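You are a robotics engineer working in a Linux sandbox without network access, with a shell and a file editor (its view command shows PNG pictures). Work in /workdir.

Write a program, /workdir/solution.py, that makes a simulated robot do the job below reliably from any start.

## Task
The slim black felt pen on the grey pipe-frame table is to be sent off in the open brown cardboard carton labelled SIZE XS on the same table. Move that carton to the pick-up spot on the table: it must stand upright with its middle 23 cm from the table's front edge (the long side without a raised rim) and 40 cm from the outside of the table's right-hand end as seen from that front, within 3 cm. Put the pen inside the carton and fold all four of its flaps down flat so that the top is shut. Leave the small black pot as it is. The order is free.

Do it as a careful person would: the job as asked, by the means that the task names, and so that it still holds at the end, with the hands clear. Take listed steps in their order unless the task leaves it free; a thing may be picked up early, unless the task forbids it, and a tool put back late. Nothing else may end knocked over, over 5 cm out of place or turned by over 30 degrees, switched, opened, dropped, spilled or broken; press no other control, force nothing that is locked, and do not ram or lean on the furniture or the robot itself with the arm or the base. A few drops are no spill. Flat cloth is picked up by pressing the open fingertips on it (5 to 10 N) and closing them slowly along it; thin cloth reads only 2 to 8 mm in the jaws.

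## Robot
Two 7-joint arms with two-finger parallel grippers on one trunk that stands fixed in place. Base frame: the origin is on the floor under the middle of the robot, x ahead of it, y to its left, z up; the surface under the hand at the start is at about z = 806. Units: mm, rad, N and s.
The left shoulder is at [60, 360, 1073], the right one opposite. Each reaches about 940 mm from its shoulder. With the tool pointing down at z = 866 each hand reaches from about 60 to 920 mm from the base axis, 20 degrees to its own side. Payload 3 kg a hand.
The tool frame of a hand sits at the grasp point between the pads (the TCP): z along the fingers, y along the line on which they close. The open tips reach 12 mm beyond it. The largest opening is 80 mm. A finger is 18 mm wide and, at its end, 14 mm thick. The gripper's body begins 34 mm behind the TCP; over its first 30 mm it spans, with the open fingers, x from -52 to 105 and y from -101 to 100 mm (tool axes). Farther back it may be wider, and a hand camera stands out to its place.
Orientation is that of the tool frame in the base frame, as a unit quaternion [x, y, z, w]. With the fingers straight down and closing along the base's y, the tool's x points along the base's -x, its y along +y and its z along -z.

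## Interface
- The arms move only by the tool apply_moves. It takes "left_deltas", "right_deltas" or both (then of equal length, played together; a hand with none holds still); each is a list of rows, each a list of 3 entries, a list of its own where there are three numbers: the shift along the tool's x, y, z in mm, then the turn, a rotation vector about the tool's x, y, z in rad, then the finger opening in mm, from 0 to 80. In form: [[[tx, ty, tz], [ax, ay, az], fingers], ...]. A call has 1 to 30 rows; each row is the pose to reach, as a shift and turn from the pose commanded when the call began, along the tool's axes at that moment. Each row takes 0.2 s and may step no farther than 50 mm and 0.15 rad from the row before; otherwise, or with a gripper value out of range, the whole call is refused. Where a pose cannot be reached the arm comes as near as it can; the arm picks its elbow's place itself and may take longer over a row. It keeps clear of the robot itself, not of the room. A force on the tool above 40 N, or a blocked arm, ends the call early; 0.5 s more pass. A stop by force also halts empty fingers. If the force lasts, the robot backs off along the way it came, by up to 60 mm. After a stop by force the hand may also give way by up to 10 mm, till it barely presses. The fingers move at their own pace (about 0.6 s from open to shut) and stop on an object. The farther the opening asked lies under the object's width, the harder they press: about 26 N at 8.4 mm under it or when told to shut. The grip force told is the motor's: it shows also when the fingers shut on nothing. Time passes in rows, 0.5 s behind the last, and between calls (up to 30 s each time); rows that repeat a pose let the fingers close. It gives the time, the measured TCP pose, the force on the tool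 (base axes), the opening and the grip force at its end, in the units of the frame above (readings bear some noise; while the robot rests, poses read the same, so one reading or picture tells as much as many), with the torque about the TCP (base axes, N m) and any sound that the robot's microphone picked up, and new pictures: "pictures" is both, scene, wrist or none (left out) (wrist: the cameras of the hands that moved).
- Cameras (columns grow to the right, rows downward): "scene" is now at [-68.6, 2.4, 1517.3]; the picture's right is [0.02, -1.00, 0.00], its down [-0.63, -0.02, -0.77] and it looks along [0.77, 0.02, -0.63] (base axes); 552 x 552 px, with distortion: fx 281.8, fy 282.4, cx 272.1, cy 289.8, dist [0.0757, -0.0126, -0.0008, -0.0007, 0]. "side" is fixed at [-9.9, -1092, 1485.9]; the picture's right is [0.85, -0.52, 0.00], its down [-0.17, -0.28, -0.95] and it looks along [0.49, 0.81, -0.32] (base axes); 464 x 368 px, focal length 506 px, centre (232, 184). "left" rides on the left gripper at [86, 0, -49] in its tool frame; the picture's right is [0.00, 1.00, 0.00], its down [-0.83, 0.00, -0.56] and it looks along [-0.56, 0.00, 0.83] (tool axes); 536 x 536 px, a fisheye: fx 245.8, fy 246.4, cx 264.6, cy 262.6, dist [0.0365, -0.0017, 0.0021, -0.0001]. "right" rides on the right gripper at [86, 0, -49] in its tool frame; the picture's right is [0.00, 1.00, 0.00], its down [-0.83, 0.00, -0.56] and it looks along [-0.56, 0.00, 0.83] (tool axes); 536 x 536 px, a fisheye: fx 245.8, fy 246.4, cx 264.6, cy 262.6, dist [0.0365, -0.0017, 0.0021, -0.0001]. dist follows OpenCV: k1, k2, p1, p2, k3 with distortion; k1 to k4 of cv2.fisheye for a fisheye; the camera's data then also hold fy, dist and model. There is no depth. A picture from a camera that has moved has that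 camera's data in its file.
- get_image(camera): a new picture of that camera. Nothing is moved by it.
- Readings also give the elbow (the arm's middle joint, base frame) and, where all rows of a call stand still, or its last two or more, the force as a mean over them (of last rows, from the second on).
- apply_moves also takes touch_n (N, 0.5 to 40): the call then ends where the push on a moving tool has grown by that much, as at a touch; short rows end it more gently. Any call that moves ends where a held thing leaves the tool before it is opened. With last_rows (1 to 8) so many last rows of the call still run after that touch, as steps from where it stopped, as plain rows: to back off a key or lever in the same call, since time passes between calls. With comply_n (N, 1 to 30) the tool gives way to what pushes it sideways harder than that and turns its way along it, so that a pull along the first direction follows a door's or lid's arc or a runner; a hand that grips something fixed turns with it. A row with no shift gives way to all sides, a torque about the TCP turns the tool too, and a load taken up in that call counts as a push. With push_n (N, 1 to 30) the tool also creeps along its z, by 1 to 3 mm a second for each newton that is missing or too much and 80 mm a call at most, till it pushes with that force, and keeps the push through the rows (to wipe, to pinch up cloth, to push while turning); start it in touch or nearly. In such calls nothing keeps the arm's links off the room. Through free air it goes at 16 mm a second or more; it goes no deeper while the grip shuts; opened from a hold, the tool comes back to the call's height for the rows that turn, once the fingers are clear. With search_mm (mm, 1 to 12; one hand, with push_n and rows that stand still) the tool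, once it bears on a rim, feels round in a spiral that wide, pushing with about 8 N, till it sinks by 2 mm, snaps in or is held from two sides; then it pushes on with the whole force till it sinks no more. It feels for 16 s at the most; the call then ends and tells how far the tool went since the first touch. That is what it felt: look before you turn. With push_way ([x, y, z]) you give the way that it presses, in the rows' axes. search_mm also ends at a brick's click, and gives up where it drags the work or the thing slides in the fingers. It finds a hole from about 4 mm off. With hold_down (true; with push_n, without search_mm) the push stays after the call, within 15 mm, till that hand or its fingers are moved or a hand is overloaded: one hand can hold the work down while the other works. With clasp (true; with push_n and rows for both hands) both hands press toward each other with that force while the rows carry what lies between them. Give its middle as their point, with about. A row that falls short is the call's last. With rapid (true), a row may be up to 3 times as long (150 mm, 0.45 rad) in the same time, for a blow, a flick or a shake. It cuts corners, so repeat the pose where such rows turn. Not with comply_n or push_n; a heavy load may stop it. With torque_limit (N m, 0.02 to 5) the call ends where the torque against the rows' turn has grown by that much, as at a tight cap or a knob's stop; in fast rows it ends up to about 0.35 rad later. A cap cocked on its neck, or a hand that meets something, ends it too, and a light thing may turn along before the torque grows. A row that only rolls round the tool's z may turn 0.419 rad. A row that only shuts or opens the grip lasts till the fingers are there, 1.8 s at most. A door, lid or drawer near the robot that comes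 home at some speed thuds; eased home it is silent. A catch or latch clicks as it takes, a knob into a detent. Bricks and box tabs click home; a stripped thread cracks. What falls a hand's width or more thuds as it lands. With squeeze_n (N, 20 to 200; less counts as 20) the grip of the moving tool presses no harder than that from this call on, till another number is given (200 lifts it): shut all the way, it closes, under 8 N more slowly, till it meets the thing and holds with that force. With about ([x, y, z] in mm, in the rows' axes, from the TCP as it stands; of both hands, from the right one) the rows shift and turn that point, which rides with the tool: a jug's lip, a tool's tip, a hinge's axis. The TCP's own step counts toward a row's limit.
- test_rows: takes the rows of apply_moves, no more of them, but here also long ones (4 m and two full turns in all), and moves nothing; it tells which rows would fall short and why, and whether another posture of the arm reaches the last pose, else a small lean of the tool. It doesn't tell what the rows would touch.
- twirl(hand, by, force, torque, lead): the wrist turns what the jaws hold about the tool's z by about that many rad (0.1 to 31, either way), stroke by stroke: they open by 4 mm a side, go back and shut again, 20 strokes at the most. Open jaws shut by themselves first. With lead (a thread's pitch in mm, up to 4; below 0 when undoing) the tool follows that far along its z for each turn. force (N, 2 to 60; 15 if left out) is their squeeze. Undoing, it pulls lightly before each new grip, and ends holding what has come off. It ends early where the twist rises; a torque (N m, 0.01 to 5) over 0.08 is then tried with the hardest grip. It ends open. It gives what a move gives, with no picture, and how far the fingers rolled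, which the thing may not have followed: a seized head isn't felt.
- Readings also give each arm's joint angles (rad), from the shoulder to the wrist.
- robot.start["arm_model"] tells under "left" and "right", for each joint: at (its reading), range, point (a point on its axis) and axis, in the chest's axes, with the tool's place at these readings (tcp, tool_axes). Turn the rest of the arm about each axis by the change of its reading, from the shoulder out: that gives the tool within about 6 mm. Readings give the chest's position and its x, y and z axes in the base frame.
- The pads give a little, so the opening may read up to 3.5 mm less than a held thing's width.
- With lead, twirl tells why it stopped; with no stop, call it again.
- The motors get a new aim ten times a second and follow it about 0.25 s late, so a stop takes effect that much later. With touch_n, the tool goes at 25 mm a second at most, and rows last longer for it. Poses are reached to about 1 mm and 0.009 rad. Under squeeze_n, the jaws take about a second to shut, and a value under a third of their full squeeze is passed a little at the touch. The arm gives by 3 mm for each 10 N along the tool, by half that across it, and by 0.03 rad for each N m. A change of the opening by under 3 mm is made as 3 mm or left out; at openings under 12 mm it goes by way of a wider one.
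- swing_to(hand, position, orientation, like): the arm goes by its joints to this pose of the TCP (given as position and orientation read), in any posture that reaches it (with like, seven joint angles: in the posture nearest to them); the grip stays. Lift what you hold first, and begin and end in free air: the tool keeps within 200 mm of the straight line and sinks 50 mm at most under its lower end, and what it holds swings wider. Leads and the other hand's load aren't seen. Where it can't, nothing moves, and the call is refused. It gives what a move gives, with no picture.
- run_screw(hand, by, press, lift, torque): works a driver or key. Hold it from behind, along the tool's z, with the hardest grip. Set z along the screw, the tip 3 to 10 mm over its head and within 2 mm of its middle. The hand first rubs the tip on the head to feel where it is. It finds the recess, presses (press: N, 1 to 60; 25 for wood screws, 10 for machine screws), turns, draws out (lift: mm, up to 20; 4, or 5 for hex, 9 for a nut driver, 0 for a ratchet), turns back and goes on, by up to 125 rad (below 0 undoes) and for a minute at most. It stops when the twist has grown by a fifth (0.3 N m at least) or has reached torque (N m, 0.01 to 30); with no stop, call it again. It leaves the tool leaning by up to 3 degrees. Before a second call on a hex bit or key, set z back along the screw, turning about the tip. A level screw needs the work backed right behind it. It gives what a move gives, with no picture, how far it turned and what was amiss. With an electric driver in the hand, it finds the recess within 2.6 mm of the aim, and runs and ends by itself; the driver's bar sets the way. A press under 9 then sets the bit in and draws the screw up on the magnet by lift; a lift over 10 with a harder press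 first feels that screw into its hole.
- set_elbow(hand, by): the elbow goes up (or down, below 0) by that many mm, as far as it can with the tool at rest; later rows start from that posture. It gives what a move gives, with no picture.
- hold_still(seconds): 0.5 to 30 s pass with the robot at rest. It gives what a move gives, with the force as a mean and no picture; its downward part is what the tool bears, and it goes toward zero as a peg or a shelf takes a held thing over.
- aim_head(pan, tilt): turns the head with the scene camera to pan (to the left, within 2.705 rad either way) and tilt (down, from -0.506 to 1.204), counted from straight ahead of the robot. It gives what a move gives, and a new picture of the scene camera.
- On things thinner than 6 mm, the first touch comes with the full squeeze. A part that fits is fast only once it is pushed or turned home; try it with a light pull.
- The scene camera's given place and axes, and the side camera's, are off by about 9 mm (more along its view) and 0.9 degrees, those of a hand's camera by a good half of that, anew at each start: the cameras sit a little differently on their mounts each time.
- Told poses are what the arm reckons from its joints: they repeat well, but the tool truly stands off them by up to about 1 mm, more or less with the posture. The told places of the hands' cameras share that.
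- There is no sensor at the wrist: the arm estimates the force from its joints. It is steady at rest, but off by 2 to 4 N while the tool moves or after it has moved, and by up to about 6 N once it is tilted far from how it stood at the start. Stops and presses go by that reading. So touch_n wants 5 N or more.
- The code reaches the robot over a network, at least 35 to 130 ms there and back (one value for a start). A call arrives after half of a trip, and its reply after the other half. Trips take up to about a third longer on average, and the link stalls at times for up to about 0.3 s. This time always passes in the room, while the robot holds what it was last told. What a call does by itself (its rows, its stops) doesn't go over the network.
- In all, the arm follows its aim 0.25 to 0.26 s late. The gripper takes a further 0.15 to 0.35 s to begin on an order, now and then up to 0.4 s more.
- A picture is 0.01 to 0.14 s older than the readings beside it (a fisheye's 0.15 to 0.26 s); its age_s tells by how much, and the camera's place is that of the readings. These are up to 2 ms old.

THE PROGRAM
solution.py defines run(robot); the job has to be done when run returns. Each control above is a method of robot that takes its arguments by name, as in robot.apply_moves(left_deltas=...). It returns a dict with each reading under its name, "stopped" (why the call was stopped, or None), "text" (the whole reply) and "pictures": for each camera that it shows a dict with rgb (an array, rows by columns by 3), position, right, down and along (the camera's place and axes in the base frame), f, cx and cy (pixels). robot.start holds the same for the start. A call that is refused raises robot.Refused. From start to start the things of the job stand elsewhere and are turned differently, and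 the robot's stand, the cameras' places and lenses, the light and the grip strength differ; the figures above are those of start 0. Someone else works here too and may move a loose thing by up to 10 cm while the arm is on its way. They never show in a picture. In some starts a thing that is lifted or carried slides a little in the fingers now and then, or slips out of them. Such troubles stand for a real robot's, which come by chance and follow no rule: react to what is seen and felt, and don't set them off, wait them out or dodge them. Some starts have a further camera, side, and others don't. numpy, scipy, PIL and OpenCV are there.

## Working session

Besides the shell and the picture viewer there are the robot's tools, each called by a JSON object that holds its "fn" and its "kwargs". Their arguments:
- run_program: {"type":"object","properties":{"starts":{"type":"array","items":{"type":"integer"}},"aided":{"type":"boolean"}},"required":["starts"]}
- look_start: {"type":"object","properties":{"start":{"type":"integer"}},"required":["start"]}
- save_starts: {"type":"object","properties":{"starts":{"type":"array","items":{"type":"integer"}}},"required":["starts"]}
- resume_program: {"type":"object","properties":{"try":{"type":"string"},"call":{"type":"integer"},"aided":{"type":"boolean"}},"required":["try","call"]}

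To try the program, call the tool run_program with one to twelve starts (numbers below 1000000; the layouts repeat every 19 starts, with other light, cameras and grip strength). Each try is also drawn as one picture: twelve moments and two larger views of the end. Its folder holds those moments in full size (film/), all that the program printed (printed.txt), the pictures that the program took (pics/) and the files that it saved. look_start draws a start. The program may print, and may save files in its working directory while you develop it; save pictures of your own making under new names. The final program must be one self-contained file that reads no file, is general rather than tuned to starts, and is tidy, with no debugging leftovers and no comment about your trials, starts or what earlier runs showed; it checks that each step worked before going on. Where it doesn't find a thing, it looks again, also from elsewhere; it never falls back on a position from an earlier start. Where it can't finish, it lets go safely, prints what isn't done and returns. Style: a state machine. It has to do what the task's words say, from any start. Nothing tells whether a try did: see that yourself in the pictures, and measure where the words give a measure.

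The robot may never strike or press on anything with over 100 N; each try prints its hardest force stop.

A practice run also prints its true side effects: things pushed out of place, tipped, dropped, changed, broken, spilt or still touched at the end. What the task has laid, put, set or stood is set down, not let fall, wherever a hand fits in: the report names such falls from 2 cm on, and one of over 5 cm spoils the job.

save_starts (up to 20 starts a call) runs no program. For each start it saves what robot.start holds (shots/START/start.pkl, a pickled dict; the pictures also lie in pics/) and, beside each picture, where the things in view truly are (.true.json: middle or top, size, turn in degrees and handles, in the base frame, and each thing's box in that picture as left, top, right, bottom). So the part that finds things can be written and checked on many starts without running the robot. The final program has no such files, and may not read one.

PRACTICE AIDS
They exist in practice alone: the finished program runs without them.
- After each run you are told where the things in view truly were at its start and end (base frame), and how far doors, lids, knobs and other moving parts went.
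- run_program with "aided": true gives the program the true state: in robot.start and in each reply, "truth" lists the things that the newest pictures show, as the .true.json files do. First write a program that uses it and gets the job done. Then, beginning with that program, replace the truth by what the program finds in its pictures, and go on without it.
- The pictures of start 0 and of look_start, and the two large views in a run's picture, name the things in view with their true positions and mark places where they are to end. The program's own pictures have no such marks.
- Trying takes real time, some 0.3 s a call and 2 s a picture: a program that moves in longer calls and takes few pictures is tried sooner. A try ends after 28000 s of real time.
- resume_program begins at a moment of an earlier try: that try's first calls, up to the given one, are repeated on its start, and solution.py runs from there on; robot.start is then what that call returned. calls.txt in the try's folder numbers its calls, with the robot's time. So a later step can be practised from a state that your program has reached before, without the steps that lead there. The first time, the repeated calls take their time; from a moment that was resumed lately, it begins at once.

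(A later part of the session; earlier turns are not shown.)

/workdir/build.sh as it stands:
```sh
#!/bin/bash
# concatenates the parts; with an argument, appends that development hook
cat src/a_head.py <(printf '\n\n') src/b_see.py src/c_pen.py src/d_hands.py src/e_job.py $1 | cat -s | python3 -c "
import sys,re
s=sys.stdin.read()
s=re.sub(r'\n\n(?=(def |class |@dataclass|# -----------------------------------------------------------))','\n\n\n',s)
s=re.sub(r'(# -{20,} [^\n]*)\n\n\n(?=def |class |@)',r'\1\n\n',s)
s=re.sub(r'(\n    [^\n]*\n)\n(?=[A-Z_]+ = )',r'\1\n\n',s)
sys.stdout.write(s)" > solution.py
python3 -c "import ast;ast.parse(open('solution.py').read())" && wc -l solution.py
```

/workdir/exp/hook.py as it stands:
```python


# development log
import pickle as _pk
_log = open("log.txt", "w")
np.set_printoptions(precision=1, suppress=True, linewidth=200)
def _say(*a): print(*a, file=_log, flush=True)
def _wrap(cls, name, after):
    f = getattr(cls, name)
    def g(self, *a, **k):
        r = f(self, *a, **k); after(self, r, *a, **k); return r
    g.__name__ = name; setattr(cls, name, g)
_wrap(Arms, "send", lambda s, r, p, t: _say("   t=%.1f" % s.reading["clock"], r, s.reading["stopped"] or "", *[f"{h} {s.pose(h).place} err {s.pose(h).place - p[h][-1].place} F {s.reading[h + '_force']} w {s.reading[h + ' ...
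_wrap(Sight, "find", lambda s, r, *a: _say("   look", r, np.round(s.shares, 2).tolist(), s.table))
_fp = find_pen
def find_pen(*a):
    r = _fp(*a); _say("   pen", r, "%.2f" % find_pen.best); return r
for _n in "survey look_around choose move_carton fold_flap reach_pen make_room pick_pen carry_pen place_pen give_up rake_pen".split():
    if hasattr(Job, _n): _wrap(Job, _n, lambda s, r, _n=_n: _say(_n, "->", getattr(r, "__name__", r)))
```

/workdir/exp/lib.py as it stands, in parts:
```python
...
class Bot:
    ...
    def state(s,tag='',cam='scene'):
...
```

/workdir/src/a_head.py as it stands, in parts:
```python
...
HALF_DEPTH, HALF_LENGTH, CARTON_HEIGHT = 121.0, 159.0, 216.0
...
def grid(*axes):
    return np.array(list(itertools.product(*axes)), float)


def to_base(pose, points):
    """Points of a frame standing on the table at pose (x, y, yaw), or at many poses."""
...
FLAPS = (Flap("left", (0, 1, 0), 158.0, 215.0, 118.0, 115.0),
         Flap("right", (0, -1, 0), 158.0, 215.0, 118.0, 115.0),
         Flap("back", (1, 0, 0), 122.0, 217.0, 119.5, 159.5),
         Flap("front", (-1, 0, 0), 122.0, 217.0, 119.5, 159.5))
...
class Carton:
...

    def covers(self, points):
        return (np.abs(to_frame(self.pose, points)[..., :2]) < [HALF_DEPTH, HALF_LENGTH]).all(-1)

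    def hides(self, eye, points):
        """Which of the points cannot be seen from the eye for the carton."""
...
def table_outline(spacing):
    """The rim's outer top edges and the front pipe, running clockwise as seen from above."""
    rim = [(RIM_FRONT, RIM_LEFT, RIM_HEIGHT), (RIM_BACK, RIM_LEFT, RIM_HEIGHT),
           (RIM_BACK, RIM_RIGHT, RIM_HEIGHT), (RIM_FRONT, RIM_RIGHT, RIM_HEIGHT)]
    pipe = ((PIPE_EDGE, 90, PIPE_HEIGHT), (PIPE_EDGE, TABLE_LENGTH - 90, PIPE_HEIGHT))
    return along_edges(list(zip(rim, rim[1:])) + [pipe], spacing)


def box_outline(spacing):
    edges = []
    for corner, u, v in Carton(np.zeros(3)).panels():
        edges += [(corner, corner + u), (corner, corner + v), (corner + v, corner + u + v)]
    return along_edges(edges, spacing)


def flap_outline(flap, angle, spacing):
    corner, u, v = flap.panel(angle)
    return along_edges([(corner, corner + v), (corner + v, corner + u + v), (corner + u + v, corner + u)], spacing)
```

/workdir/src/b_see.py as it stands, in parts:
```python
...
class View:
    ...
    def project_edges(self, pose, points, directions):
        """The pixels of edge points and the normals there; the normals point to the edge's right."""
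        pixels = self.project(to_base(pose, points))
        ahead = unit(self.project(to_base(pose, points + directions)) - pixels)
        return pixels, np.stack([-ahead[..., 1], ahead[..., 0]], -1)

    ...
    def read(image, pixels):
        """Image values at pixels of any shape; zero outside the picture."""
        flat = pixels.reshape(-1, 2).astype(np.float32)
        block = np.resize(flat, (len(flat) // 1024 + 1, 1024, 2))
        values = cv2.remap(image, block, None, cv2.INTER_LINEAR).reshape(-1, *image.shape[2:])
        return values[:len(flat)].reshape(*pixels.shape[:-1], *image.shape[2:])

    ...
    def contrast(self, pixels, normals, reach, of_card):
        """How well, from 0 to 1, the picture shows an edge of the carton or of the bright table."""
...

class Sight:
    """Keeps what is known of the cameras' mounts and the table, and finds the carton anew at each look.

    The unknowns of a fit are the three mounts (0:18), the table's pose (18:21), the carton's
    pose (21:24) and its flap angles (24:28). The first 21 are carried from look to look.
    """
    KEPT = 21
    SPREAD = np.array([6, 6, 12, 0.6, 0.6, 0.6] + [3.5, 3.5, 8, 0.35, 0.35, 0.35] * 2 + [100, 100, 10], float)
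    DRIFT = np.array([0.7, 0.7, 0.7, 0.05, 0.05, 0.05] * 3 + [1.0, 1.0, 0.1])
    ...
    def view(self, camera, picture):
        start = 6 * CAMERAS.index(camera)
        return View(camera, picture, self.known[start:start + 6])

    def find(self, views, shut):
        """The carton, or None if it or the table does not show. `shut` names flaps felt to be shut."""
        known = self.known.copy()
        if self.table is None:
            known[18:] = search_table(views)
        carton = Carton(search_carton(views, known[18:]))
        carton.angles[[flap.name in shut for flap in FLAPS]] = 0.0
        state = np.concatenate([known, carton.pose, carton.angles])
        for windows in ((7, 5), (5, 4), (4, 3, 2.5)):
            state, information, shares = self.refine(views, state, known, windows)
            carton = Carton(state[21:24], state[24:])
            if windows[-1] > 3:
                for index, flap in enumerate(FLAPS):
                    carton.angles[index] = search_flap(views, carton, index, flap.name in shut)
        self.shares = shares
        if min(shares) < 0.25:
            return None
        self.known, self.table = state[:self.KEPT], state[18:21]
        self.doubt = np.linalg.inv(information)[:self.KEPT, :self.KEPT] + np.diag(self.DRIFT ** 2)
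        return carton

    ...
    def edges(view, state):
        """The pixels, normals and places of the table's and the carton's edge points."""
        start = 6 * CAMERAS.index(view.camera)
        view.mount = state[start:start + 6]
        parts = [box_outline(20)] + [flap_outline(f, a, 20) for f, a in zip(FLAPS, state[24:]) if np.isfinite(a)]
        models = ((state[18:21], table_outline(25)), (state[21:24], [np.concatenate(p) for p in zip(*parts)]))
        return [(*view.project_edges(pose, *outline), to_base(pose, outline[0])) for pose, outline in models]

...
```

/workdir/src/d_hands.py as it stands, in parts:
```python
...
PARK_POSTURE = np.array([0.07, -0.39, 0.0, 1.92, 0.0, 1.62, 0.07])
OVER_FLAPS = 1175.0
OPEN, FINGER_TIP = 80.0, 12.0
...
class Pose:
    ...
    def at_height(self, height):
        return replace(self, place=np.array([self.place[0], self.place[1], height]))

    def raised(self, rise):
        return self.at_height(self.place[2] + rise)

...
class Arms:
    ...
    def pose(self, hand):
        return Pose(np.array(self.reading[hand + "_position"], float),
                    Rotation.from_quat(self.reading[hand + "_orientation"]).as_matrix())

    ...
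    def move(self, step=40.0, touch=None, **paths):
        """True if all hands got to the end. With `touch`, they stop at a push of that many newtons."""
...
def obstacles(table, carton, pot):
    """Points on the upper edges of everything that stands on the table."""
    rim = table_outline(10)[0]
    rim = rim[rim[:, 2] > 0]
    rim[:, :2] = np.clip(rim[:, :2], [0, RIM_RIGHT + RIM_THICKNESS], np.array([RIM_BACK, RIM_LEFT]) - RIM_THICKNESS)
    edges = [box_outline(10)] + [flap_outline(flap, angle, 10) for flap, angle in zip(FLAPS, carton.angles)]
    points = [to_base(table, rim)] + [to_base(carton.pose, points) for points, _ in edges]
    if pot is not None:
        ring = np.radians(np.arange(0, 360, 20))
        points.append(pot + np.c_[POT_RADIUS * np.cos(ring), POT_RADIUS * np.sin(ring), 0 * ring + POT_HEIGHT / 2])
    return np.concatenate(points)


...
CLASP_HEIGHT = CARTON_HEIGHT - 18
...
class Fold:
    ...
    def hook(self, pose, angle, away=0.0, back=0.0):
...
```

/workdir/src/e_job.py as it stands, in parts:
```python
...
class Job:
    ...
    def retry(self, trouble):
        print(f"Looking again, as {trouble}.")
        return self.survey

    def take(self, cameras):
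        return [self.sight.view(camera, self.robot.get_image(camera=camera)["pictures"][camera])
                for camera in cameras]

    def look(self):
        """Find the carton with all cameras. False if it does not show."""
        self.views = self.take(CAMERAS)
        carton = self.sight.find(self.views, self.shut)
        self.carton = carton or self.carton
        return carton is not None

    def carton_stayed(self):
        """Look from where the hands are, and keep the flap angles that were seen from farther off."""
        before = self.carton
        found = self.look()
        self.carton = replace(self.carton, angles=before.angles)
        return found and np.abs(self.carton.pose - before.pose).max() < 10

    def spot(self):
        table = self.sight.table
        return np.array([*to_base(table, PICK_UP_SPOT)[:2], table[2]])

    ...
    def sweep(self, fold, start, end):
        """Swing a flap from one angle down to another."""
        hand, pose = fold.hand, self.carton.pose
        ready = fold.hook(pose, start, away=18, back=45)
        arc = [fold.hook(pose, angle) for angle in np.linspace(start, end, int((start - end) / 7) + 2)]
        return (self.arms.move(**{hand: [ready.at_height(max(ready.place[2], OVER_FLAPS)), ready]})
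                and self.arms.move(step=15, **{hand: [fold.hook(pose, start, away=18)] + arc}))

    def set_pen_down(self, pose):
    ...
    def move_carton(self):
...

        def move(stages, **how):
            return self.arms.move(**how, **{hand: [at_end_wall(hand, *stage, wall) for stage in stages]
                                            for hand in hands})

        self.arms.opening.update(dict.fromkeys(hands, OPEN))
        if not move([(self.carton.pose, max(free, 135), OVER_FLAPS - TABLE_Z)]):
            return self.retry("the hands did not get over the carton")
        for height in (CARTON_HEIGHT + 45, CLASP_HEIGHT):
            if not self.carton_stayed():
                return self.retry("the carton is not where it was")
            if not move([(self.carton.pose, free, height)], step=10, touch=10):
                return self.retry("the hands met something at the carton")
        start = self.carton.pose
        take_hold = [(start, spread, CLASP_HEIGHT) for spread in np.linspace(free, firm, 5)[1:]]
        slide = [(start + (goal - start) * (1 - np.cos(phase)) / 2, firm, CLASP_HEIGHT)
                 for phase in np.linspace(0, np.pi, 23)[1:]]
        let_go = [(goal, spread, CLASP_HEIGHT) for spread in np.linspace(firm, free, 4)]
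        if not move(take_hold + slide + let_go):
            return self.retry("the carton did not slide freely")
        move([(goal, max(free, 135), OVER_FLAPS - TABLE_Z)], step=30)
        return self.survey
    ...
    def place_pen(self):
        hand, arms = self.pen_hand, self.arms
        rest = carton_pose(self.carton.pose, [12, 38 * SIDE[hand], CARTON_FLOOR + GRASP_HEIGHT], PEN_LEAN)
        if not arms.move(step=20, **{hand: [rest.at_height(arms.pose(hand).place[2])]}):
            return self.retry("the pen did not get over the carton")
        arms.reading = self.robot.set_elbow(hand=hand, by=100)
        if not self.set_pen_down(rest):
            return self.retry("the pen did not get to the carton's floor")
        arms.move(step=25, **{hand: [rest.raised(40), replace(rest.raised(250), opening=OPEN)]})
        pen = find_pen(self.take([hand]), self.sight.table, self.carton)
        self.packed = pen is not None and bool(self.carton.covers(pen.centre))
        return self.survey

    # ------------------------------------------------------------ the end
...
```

```bash
cd /workdir && head -20 runs/011_start38/log.txt | cut -c1-250; echo; cut -c1-260 runs/011_start50/log.txt; ls runs/011_start38/pics | head -30 | tr '\n' ' '
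```

```text
   t=1.8 True  left [ 479.6  330.1 1290.4] err [-0.4  0.1  0.4] F [-0.2, -0.9, 0.0] w 80.0 q [ 0.2 -0.4 -0.1  1.9 -0.   1.6  0.1] right [ 480.2 -330.3 1290.3] err [ 0.2 -0.3  0.3] F [0.4, 0.6, 0.8] w 80.0 q [ 0.  -0.4  0.   1.9  0.   1.6  0.1]
   look Carton(pose=array([ 631.9, -168.7,   -0. ]), angles=array([197.6, 197.8, 114.6, 115.1])) [0.6, 0.78] [ 401.  -404.6    0.1]
survey -> choose
choose -> move_carton
   t=7.4 True  left [ 634.3  -32.9 1173.3] err [ 2.3  0.8 -1.7] F [1.3, 1.0, 1.1] w 80.0 q [ 0.5  0.4  0.1  1.3  0.1  1.4 -1. ] right [ 632.6 -304.  1174.4] err [ 0.8 -0.3 -0.6] F [1.6, 0.9, 0.1] w 80.0 q [ 0.2  0.  -0.1  1.8  0.2  1.3 -1.6]
   look Carton(pose=array([ 630.3, -163.4,    0.2]), angles=array([196.8, 197.3, 118.2, 113.5])) [0.39, 0.75] [ 399.4 -400.8   -0.1]
   t=13.6 True  left [ 629.4  -43.9 1067.7] err [-0.5 -0.5  0.7] F [0.5, -0.8, 0.8] w 80.0 q [ 0.5  0.4  0.1  1.5  0.1  1.1 -1. ] right [ 630.8 -283.6 1067.4] err [ 0.  -0.2  0.4] F [-0.5, -0.5, 2.0] w 80.0 q [ 0.2  0.1 -0.1  2.   0.2  1.1 -1.6]
   look None [0.09, 0.47] [ 399.4 -400.8   -0.1]
move_carton -> survey
   t=16.3 True  left [ 629.4  -43.3 1174.6] err [ 0.   0.6 -0.4] F [0.5, -0.3, 0.1] w 80.0 q [ 0.5  0.4  0.1  1.3  0.1  1.4 -1. ] right [ 630.3 -283.9 1174.8] err [-0.5 -0.3 -0.2] F [2.1, -0.6, 0.6] w 80.0 q [ 0.2  0.  -0.1  1.8  0.2  1.3 -1.5]
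   t=19.7 True  left [ 480.8  331.2 1289.1] err [ 0.8  1.2 -0.9] F [0.6, -0.8, -0.7] w 80.0 q [ 0.2 -0.4 -0.1  1.9 -0.   1.6  0.1] right [ 480.2 -331.3 1290.6] err [ 0.2 -1.3  0.6] F [1.1, -0.2, -0.6] w 80.0 q [ 0.  -0.4  0.   1.9  0.   1.6  0.1]
   look Carton(pose=array([ 629.7, -165.4,   -0. ]), angles=array([197.4, 198.2, 113.6, 114. ])) [0.58, 0.73] [ 398.8 -400.9   -0. ]
survey -> choose
choose -> move_carton
   t=24.6 True  left [ 630.   -31.1 1172.7] err [ 0.3 -0.7 -2.3] F [1.5, -0.2, 0.1] w 80.0 q [ 0.5  0.4  0.1  1.3  0.1  1.3 -1. ] right [ 630.3 -299.5 1174.3] err [ 0.6  0.9 -0.7] F [0.4, 0.2, 1.1] w 80.0 q [ 0.2  0.  -0.1  1.8  0.2  1.3 -1.6]
   look Carton(pose=array([ 630.3, -163.4,    0.2]), angles=array([204.4, 197.2, 119.3, 113.5])) [0.4, 0.72] [ 398.9 -400.4   -0.1]
   t=30.9 True  left [ 629.7  -42.8 1067.6] err [-0.2  0.6  0.6] F [-0.1, -0.5, 1.0] w 80.0 q [ 0.5  0.4  0.1  1.5  0.1  1.1 -1. ] right [ 630.7 -282.6 1067.9] err [-0.1  0.8  0.9] F [1.0, -1.1, 0.9] w 80.0 q [ 0.2  0.1 -0.1  2.   0.2  1.1 -1.6]
   look None [0.1, 0.46] [ 398.9 -400.4   -0.1]
move_carton -> survey
   t=33.7 True  left [ 629.7  -42.1 1175.3] err [0.  0.7 0.3] F [-0.2, -0.4, 1.3] w 80.0 q [ 0.5  0.4  0.1  1.3  0.1  1.4 -1. ] right [ 630.4 -283.2 1175.2] err [-0.3 -0.6  0.2] F [0.3, -0.3, 0.3] w 80.0 q [ 0.2  0.  -0.1  1.8  0.2  1.3 -1.5]

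   t=2.9 True  left [ 481.1  329.  1290.7] err [ 1.1 -1.   0.7] F [-0.5, -0.4, -1.3] w 80.0 q [ 0.3 -0.4 -0.2  1.9 -0.1  1.6  0.1] right [ 480.3 -330.4 1290.5] err [ 0.3 -0.4  0.5] F [-0.3, -1.3, 0.5] w 80.0 q [ 0.1 -0.4 -0.   1.9  0.   1.6  0.1]
   look Carton(pose=array([ 697.8, -257.3,    0. ]), angles=array([196.6, 196.4, 108.9, 111.7])) [0.72, 0.77] [ 397.7 -455.8   -0.1]
survey -> choose
choose -> move_carton
   t=8.6 True  right [ 697.2 -122.8 1173.6] err [-0.5 -0.5 -1.4] F [1.4, -0.7, -0.9] w 80.0 q [ 0.2  0.4  0.1  1.3  0.1  1.4 -1.3]
   look Carton(pose=array([ 701. , -254.1,   -0. ]), angles=array([196.8, 201.1, 112.4, 112.2])) [0.76, 0.69] [ 400.7 -452.3   -0. ]
   t=15.6 True  right [ 701.6 -133.1 1068.2] err [0.6 1.  1.2] F [0.8, -1.0, -0.5] w 80.0 q [ 0.2  0.4  0.1  1.6  0.1  1.1 -1.3]
   look Carton(pose=array([ 701.6, -254.1,    0. ]), angles=array([197. , 196.6, 215.9, 112.2])) [0.71, 0.52] [ 401.  -452.2   -0. ]
   t=20.2 True  right [ 701.5 -133.7 1003.1] err [-0.1  0.4 -0.9] F [-1.0, 0.3, 0.9] w 80.0 q [ 0.2  0.4  0.1  1.7  0.1  1.  -1.3]
   t=26.8 True  right [ 697.2  -44.5 1004.8] err [-0.5 -0.8  0.8] F [1.3, 1.0, -0.5] w 80.0 q [ 0.3  0.5  0.1  1.5  0.1  1.  -1.2]
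   t=28.6 True  right [ 697.1  -27.9 1174.6] err [-0.6  0.8 -0.4] F [0.8, -0.2, -0.2] w 80.0 q [ 0.3  0.5  0.2  1.1  0.1  1.4 -1.1]
move_carton -> survey
   t=32.8 True  left [ 479.2  330.9 1289.7] err [-0.8  0.9 -0.3] F [0.1, 0.2, -1.5] w 80.0 q [ 0.3 -0.4 -0.2  1.9 -0.1  1.6  0.1] right [ 479.7 -330.1 1289.9] err [-0.3 -0.1 -0.1] F [0.1, -0.5, -1.9] w 80.0 q [ 0.2 -0.4 -0.1  1.9 -0.   1.6  0.1]
   look Carton(pose=array([ 698.4, -166.6,   -0. ]), angles=array([197. , 196.7, 115.3, 111.8])) [0.74, 0.77] [ 400.6 -451.4   -0. ]
survey -> choose
choose -> move_carton
   t=38.0 True  left [ 699.   -31.9 1175. ] err [ 0.5 -0.3  0. ] F [1.5, -0.8, -2.5] w 80.0 q [ 0.5  0.7  0.1  0.8  0.1  1.6 -1. ] right [ 698.7 -302.5 1174.3] err [ 0.3 -0.9 -0.7] F [0.7, -0.1, 0.5] w 80.0 q [ 0.2  0.3 -0.2  1.5  0.2  1.4 -1.6]
   look Carton(pose=array([ 700.2, -165.7,   -0.1]), angles=array([197.5, 197. , 115.9, 112.2])) [0.51, 0.67] [ 399.7 -451.3   -0.1]
   t=44.4 True  left [ 699.9  -45.2 1067. ] err [-0.5  0.5  0. ] F [0.0, -0.2, -2.4] w 80.0 q [ 0.5  0.7  0.   1.1  0.1  1.2 -1.1] right [ 700.1 -286.1 1066.7] err [ 0.  -0.4 -0.3] F [1.6, -1.4, 1.7] w 80.0 q [ 0.2  0.3 -0.2  1.7  0.2  1.2 -1.6]
   look Carton(pose=array([ 698.4, -165.9,   -0.2]), angles=array([196.8,  51.2, 116.6, 144. ])) [0.27, 0.4] [ 399.7 -451.3   -0.1]
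   t=49.0 True  left [ 698.2  -45.9 1004.1] err [-0.6  0.   0.1] F [0.7, 0.4, -1.1] w 80.0 q [ 0.5  0.7  0.   1.3  0.1  1.1 -1.1] right [ 698.9 -285.3 1004.6] err [1.  0.6 0.6] F [0.0, -0.6, -0.5] w 80.0 q [ 0.2  0.3 -0.1  1.8  0.3  1.  -1.6]
   t=55.6 True  left [ 631.    68.6 1004.7] err [0.2 0.1 0.7] F [0.6, 1.1, -1.9] w 80.0 q [ 0.4  0.3  0.   1.9  0.2  0.9 -1.2] right [ 630.3 -171.5 1003.2] err [-0.4 -0.  -0.8] F [2.2, -0.8, -0.2] w 80.0 q [ 0.3  0.2 -0.   2.   0.2  0.9 -1.4]
   t=57.4 True  left [ 630.7   83.4 1175.3] err [-0.1 -0.1  0.3] F [0.3, 0.1, -2.6] w 80.0 q [ 0.4  0.2  0.   1.6  0.2  1.3 -1.2] right [ 630.7 -186.2 1175.7] err [0.  0.3 0.7] F [1.9, -0.6, -1.6] w 80.0 q [ 0.3  0.1 -0.1  1.7  0.2  1.3 -1.4]
move_carton -> survey
   t=60.8 True  left [ 481.3  330.5 1289. ] err [ 1.3  0.5 -1. ] F [1.0, -0.8, -1.6] w 80.0 q [ 0.2 -0.4 -0.1  1.9 -0.   1.6  0.1] right [ 479.9 -331.4 1288.8] err [-0.1 -1.4 -1.2] F [0.2, 1.8, -1.9] w 80.0 q [ 0.2 -0.4 -0.1  1.9 -0.   1.6  0.1]
   look Carton(pose=array([633.3, -53.2,  -0.1]), angles=array([197.9, 197.3, 114.3, 114.8])) [0.77, 0.76] [ 399.6 -451.2   -0.1]
survey -> choose
   pen Pen(centre=array([467.5, 340.5, 812.5]), yaw=np.float64(96.1700865119157)) 0.98
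choose -> reach_pen
   t=66.6 True  left [ 467.7  341.7 1174.8] err [ 0.2  1.2 -0.2] F [1.0, 0.4, -2.0] w 80.0 q [-0.1 -0.5  0.   2.3  0.3  1.3  1.5]
   t=69.0 True  left [467.2 340.7 951.7] err [-0.3  0.2  0.2] F [0.9, 0.9, -1.7] w 80.0 q [-0.1 -0.2  0.1  2.7  0.4  0.7  1.4]
   pen Pen(centre=array([466.5, 338.6, 812.5]), yaw=np.float64(96.34961575776961)) 0.99
   t=73.6 True  left [466.  338.4 866.2] err [-0.5 -0.2 -0.3] F [0.9, -0.2, -0.7] w 80.0 q [-0.   0.   0.1  2.7  0.5  0.5  1.3]
   pen Pen(centre=array([465.7, 340.2, 812.5]), yaw=np.float64(96.38803897541435)) 1.00
reach_pen -> pick_pen
   t=77.2 True  left [465.7 339.8 821.5] err [ 0.  -0.4  0. ] F [1.3, 0.5, -1.5] w 80.0 q [-0.   0.2  0.1  2.7  0.7  0.3  1.1]
   t=78.8 True  left [465.7 339.9 821.5] err [0.  0.1 0. ] F [1.2, 0.5, -1.6] w 12.4 q [-0.   0.2  0.1  2.7  0.7  0.3  1.1]
pick_pen -> carry_pen
   t=85.4 True  left [646.7 347.3 927.6] err [ 0.8  0.5 -0.4] F [-0.4, 2.2, -0.5] w 12.4 q [-0.1  0.4  0.2  1.9 -0.   1.1  0.2]
   t=87.8 True  left [ 645.3  346.  1077.3] err [-0.6 -0.8  0.3] F [-1.4, 1.3, -2.6] w 12.4 q [-0.1  0.3  0.2  1.7 -0.   1.4  0. ]
   look Carton(pose=array([633.2, -52.3,  -0. ]), angles=array([197.9, 196.8, 116.7, 114.6])) [0.75, 0.77] [ 399.6 -451.3   -0. ]
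carry_pen -> place_pen
   t=93.8 True  left [ 645.   -14.2 1077. ] err [-0.2  0.1 -0.3] F [-1.8, 1.4, -1.9] w 12.4 q [ 0.3  0.7  0.3  1.1 -0.1  1.6  0.6]
   t=104.5 True  left [645.8 -14.2 847.6] err [0.6 0.1 0.1] F [0.1, 0.6, -0.9] w 12.3 q [ 0.3  0.8  0.3  1.4 -0.1  1.1  0.6]
   t=108.3 False stopped in row 16 (left hand): the force on the tool changed by as much as was asked; the commanded pose now lies on the row's line, as far along as the tool got left [645.9 -13.8 828.8] err [0.1 0.4 7.3] F [-0.7, 0.5, 0.2] w 12.3 q [ 0.3  0.9
   t=109.3 True  left [645.9 -13.9 829.7] err [ 0.  -0.1 -0.1] F [-0.5, 0.9, 0.2] w 40.3 q [ 0.3  0.9  0.3  1.4 -0.1  1.1  0.6]
   t=112.1 True  left [ 645.   -14.9 1077.8] err [-0.2 -0.6  0.3] F [-0.8, -0.3, -1.3] w 80.0 q [ 0.3  0.7  0.3  1.1 -0.1  1.6  0.6]
   pen Pen(centre=array([647.4, -11.6, 812.5]), yaw=np.float64(179.52046062394453)) 0.95
place_pen -> survey
   t=115.5 True  left [ 643.2  -13.9 1174.8] err [-1.8  1.  -0.2] F [-0.2, 0.9, -1.9] w 80.0 q [ 0.3  0.9  0.7  0.5 -0.4  2.   0.7]
   t=116.6 False  left [ 635.9    4.9 1181.6] err [ 155.9 -325.1 -108.4] F [-1.3, -0.1, -1.8] w 80.0 q [ 0.5  1.1  0.9  0.1 -0.7  2.2  0.6] right [ 479.6 -331.1 1288.9] err [-0.4 -1.1 -1.1] F [0.2, -0.3, -0.9] w 80.0 q [ 0.2 -0.4 -0.1  1.9 -0.   1.6  0.1]
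   look Carton(pose=array([633.6, -53. ,  -0.1]), angles=array([198. , 197.4, 114.5, 118.2])) [0.76, 0.74] [ 399.9 -451.4   -0.1]
survey -> choose
choose -> fold_flap
   t=126.8 True  left [635.1 261.1 977.4] err [ 1.1 -0.9  0.5] F [2.0, 2.0, -4.6] w 0.0 q [ 0.3  0.4 -0.5  2.   1.2  1.4 -2.4]
   t=133.4 True  left [ 632.5   87.7 1128.2] err [-1.3 -0.9  0.3] F [1.2, 0.4, -1.5] w 0.0 q [ 0.7  0.2 -0.3  1.7  0.2  1.2 -1.2]
   t=135.5 True  left [ 633.7   21.9 1078.3] err [0.  0.7 0.2] F [1.4, -0.3, -1.7] w 0.0 q [ 0.8  0.4 -0.3  1.6  0.2  1.2 -1.2]
   t=137.5 True  left [ 633.9   19.9 1042.8] err [ 0.2 -0.1 -0.2] F [0.7, 0.7, -2.5] w 0.0 q [ 0.8  0.4 -0.3  1.6  0.1  1.1 -1.1]
   t=140.1 False stopped in row 10 (left hand): the force on the tool changed by as much as was asked; the commanded pose now lies on the row's line, as far along as the tool got left [ 634.1   19.6 1033.1] err [ 0.2 -0.3  7.1] F [0.7, 1.6, -0.8] w 0.0 q [ 0.8
fold_flap -> survey
   t=141.8 True  left [ 633.9   20.  1175. ] err [-0.2  0.4  0. ] F [0.3, 1.7, -0.9] w 0.0 q [ 0.8  0.4 -0.3  1.3  0.1  1.5 -1.1]
   t=145.2 True  left [ 480.3  329.6 1290.2] err [ 0.3 -0.4  0.2] F [2.1, -0.8, -1.1] w 80.0 q [ 0.6 -0.4 -0.4  1.9 -0.2  1.6  0.2] right [ 480.1 -330.2 1290.4] err [ 0.1 -0.2  0.4] F [0.9, -0.4, 0.6] w 80.0 q [ 0.2 -0.4 -0.1  1.9 -0.   1.6  0.1]
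   look Carton(pose=array([634. , -53.5,  -0.1]), angles=array([ -0. , 197.2, 114.4, 118.4])) [0.77, 0.75] [ 400.1 -451.4   -0.1]
survey -> choose
choose -> fold_flap
   t=153.1 True  right [ 633.5 -370.1  978.4] err [ 0.3 -1.  -0.1] F [2.2, 0.7, 1.8] w 0.0 q [ 0.3  0.5 -0.7  1.9  1.2  1.6 -2.4]
   t=159.8 True  right [ 634.3 -205.8 1128.8] err [ 0.7  0.8 -0.6] F [-0.1, -0.2, -1.3] w 0.0 q [ 0.8  0.1 -0.6  1.8  0.2  1.2 -1.4]
   t=162.0 True  right [ 632.9 -127.7 1078.2] err [-0.9 -0.   0.1] F [0.8, -0.4, -0.3] w 0.0 q [ 0.9  0.2 -0.6  1.8  0.2  1.1 -1.3]
   t=164.0 True  right [ 634.1 -126.5 1043.5] err [0.3 0.  0.5] F [0.6, -0.5, 1.6] w 0.0 q [ 0.9  0.3 -0.5  1.8  0.2  1.1 -1.3]
   t=166.7 False stopped in row 10 (right hand): the force on the tool changed by as much as was asked; the commanded pose now lies on the row's line, as far along as the tool got right [ 634.2 -126.5 1033. ] err [0.1 0.  7. ] F [-0.8, -1.4, -0.3] w 0.0 q [ 0.
fold_flap -> survey
   t=168.3 True  right [ 634.1 -126.5 1174.8] err [-0.1  0.  -0.2] F [1.0, 0.5, 0.0] w 0.0 q [ 0.9  0.2 -0.5  1.6  0.1  1.4 -1.2]
   t=171.7 True  left [ 480.4  330.1 1289.8] err [ 0.4  0.1 -0.2] F [1.5, -0.2, -0.6] w 80.0 q [ 0.1 -0.4  0.   1.9  0.   1.6  0.1] right [ 480.  -330.1 1290.1] err [ 0.  -0.1  0.1] F [0.3, 0.7, -1.0] w 80.0 q [ 0.7 -0.5 -0.5  1.9 -0.2  1.6  0.3]
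   look Carton(pose=array([635.1, -50.9,  -0.1]), angles=array([ -0. ,  -0. , 113.5, 119.1])) [0.77, 0.77] [ 400.3 -451.2   -0.1]
survey -> choose
choose -> fold_flap
   t=178.6 True  right [ 780.  -162.3 1162.3] err [-0.7 -1.1 -1.6] F [-0.4, 0.1, 1.5] w 80.0 q [ 0.2  0.6  0.1  1.1 -0.1  1.3 -1.2]
   t=182.8 True  right [ 624.2 -160.9 1074.5] err [ 1.1 -0.   0.1] F [2.1, 0.1, 1.4] w 80.0 q [ 0.2  0.1  0.2  2.  -0.1  0.9 -1.2]
   t=186.4 True  right [ 671.5  -51.2 1044.3] err [-0.6 -0.2 -0.7] F [-0.5, -1.5, 1.7] w 0.0 q [ 0.3  0.5  0.2  1.5 -0.1  1.2 -1. ]
   t=188.9 False stopped in row 9 (right hand): the force on the tool changed by as much as was asked; the commanded pose now lies on the row's line, as far along as the tool got right [ 670.9  -50.8 1037.4] err [-0.6  0.4  9.4] F [1.0, -1.9, 1.6] w 0.0 q [ 0.
fold_flap -> survey
   t=190.5 True  right [ 670.9  -51.3 1174.3] err [ 0.  -0.5 -0.7] F [1.2, -0.8, 1.2] w 0.0 q [ 0.3  0.4  0.2  1.2 -0.1  1.5 -1.1]
   t=193.9 True  left [ 480.3  330.1 1289.9] err [ 0.3  0.1 -0.1] F [-0.5, -0.7, -1.0] w 80.0 q [ 0.1 -0.4  0.   1.9  0.   1.6  0.1] right [ 480.6 -329.6 1290.8] err [0.6 0.4 0.8] F [1.1, -0.7, 0.0] w 79.3 q [ 0.  -0.4  0.   1.9  0.   1.6  0.1]
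   look Carton(pose=array([635.2, -51.1,   0. ]), angles=array([ -0. ,  -0. ,   0. , 119.4])) [0.77, 0.68] [ 400.1 -451.    -0. ]
survey -> choose
choose -> fold_flap
   t=197.8 True  right [ 414.1  -51.5 1149.3] err [-1.5 -0.4 -1.2] F [-0.9, -0.3, 0.1] w 0.0 q [ 0.2 -0.5  0.6  2.4  0.   0.9  0.7]
   t=202.3 True  right [ 599.8  -50.6 1081.1] err [ 0.7  0.5 -0.4] F [0.1, -0.4, 0.8] w 0.0 q [ 0.1  0.2  0.5  1.8 -0.1  1.2  0.6]
   t=204.3 True  right [ 598.2  -51.2 1045.4] err [-0.  -0.1  0.4] F [-1.9, 0.9, 0.7] w 0.0 q [ 0.1  0.3  0.5  1.8 -0.1  1.1  0.6]
   t=206.7 False stopped in row 9 (right hand): the force on the tool changed by as much as was asked; the commanded pose now lies on the row's line, as far along as the tool got right [ 598.5  -51.4 1037.3] err [ 0.3 -0.2  9.3] F [-0.8, -1.7, 0.4] w 0.0 q [ 0
fold_flap -> survey
   t=208.4 True  right [ 598.7  -50.7 1174.4] err [ 0.2  0.7 -0.6] F [-1.1, -1.9, -2.4] w 0.0 q [ 0.1  0.2  0.5  1.6 -0.1  1.4  0.6]
   t=210.8 True  left [ 480.1  330.3 1289.8] err [ 0.1  0.3 -0.2] F [1.4, 0.6, -0.7] w 80.0 q [ 0.1 -0.4  0.   1.9  0.   1.6  0.1] right [ 480.  -330.2 1291.6] err [ 0.  -0.2  1.6] F [1.2, -0.2, -1.1] w 80.0 q [-0.1 -0.4  0.1  1.9  0.1  1.6  0. ]
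   look Carton(pose=array([632.4, -51.2,  -0.7]), angles=array([ 0., -0., -0.,  0.])) [0.76, 0.57] [ 400. -451.   -0.]
survey -> choose
choose -> None
000_left.json 000_left.png 000_right.json 000_right.png 000_scene.json 000_scene.png 000_side.json 000_side.png 002_scene.json 002_scene.png 003_left.json 003_left.png 004_right.json 004_right.png 007_scene.json 007_scene.png 008_left.json 008_left.png 009_right.json 009_right.png 012_scene.json 012_scene.png 013_left.json 013_left.png 014_right.json 014_right.png 018_scene.json 018_scene.png 019_left.json 019_left.png 
```

```bash
cd /workdir && cat > sheet.py <<'E'
import sys,numpy as np
from PIL import Image
# sheet.py out cols scale files...
cols,z=int(sys.argv[2]),float(sys.argv[3]); ims=[Image.open(f).convert('RGB') for f in sys.argv[4:]]
w=int(max(i.width for i in ims)*z);h=int(max(i.height for i in ims)*z)
o=Image.new('RGB',(w*cols,h*((len(ims)+cols-1)//cols)))
for k,i in enumerate(ims): o.paste(i.resize((int(i.width*z),int(i.height*z))),(k%cols*w,k//cols*h))
o.save(sys.argv[1])
E
P=runs/011_start38/pics; python3 sheet.py v/tmp.png 3 0.9 $P/007_scene.png $P/008_left.png $P/009_right.png $P/012_scene.png $P/013_left.png $P/014_right.png; cat $P/013_left.json
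```

```text
{"position": [628.9, 49.7, 1100.4], "right": [1.0, 0.0021, 0.002], "down": [0.0001, -0.7187, 0.6954], "along": [0.0029, -0.6954, -0.7187], "f": 245.8, "cx": 264.6, "cy": 262.6, "fy": 246.4, "dist": [0.0365, -0.0017, 0.0021, -0.0001], "model": "fisheye", "age_s": 0.228}
```

View /workdir/v/tmp.png

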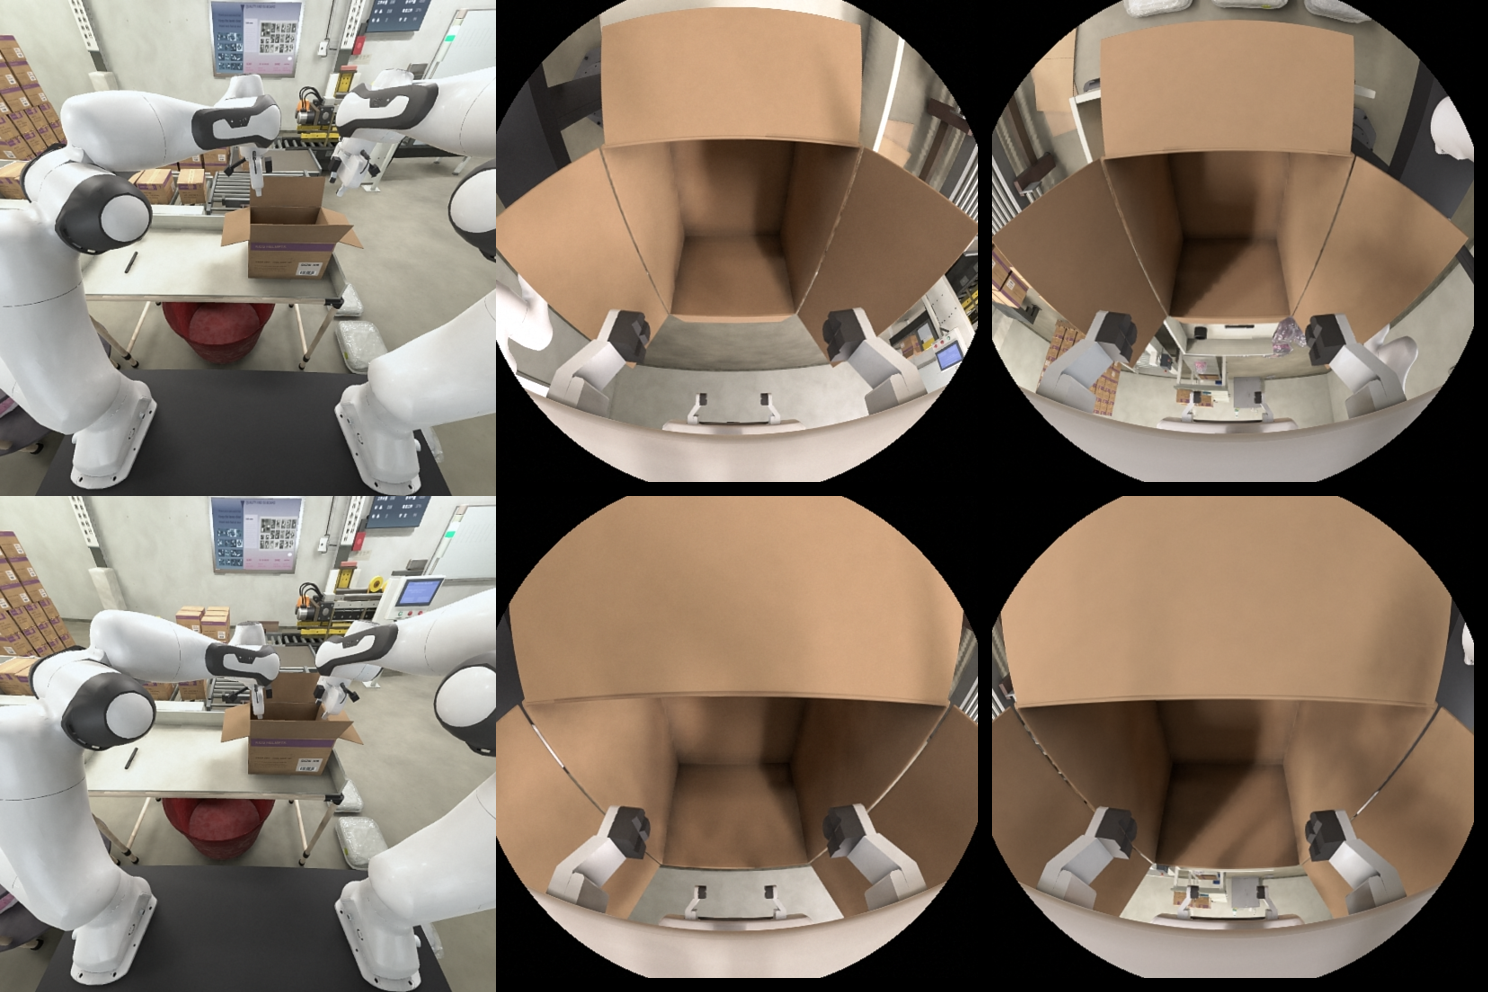

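```bash
cd /workdir && python3 - <<'E'
def sub(f,*pairs):
    s=open(f).read()
    for a,b in zip(pairs[::2],pairs[1::2]):
        assert s.count(a)==1,(f,a,s.count(a)); s=s.replace(a,b)
    open(f,'w').write(s)
open('edit.py','w').write('''def sub(f,*pairs):
    s=open(f).read()
    for a,b in zip(pairs[::2],pairs[1::2]):
        assert s.count(a)==1,(f,a,s.count(a)); s=s.replace(a,b)
    open(f,'w').write(s)
''')
sub('src/a_head.py','''    def covers(self, points):''','''    def outline(self, spacing):
        parts = [flap_outline(flap, a, spacing) for flap, a in zip(FLAPS, self.angles) if np.isfinite(a)]
        return [np.concatenate(part) for part in zip(box_outline(spacing), *parts)]

    def covers(self, points):''')
sub('src/b_see.py','''        parts = [box_outline(20)] + [flap_outline(f, a, 20) for f, a in zip(FLAPS, state[24:]) if np.isfinite(a)]
        models = ((state[18:21], table_outline(25)), (state[21:24], [np.concatenate(p) for p in zip(*parts)]))
''','''        carton = Carton(state[21:24], state[24:])
        models = ((state[18:21], table_outline(25)), (carton.pose, carton.outline(20)))
''','''class Sight:''','''def has_moved(view, carton):
    """Whether the carton's outline fits the picture clearly better at another place nearby."""
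    points, directions = carton.outline(25)
    shows = ~carton.hides(view.eye, to_base(carton.pose, points))
    shifts = grid(np.arange(-108, 109, 4), np.arange(-108, 109, 4), [0])
    score = view.contrast(*view.project_edges(carton.pose + shifts, points[shows], directions[shows]), 1.5, True).sum(1)
    near = np.linalg.norm(shifts, axis=1) < 9
    has_moved.ratio = score[~near].max() / score[near].max(), shifts[score.argmax()]
    return score[~near].max() > 1.05 * score[near].max()


class Sight:''','''        if min(shares) < 0.25:''','''        if shares[1] < 0.4 or (self.table is None and shares[0] < 0.4):''')
sub('src/d_hands.py','''    edges = [box_outline(10)] + [flap_outline(flap, angle, 10) for flap, angle in zip(FLAPS, carton.angles)]
    points = [to_base(table, rim)] + [to_base(carton.pose, points) for points, _ in edges]
''','''    points = [to_base(table, rim), to_base(carton.pose, carton.outline(10)[0])]
''','OVER_FLAPS = 1175.0','OVER_FLAPS = 1165.0')
s=open('src/e_job.py').read()
old=s[s.index("    def carton_stayed"):s.index("    def spot(")]
sub('src/e_job.py',old,'''    def carton_stayed(self):
        return not has_moved(*self.take(["scene"]), self.carton)

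''','''        for height in (CARTON_HEIGHT + 45, CLASP_HEIGHT):
            if not self.carton_stayed():
                return self.retry("the carton is not where it was")
            if not move([(self.carton.pose, free, height)], step=10, touch=10):
                return self.retry("the hands met something at the carton")
''','''        before = self.carton.pose
        if self.look() and np.abs(self.carton.pose - before).max() > 15:
            return self.retry("the carton is not where it was")
        for height in (CARTON_HEIGHT + 45, CLASP_HEIGHT):
            if not move([(self.carton.pose, free, height)], step=10, touch=10):
                return self.retry("the hands met something at the carton")
            if not self.carton_stayed():
                return self.retry("the carton is not where it was")
''','''ready]})
                and self.arms.move(step=15''','''ready]})
                and self.carton_stayed()
                and self.arms.move(step=15''','''        if not arms.move(step=20, **{hand: [rest.at_height(arms.pose(hand).place[2])]}):
''','''        gate = arms.pose(hand)
        over = rest.at_height(gate.place[2])
        if not arms.move(step=20, **{hand: [over]}) or not self.carton_stayed():
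''','replace(rest.raised(250), opening=OPEN)','replace(over, opening=OPEN)','''bool(self.carton.covers(pen.centre))
''','''bool(self.carton.covers(pen.centre))
        arms.move(**{hand: [gate]})
''')
sub('exp/hook.py','_fp = find_pen','''_hm = has_moved
def has_moved(*a):
    r = _hm(*a); _say("   moved", r, has_moved.ratio); return r
_fp = find_pen''','''s.reading["stopped"] or ""''','''(s.reading["stopped"] or "")[:90]''')
E
./build.sh exp/hook.py
```

```text
981 solution.py
```

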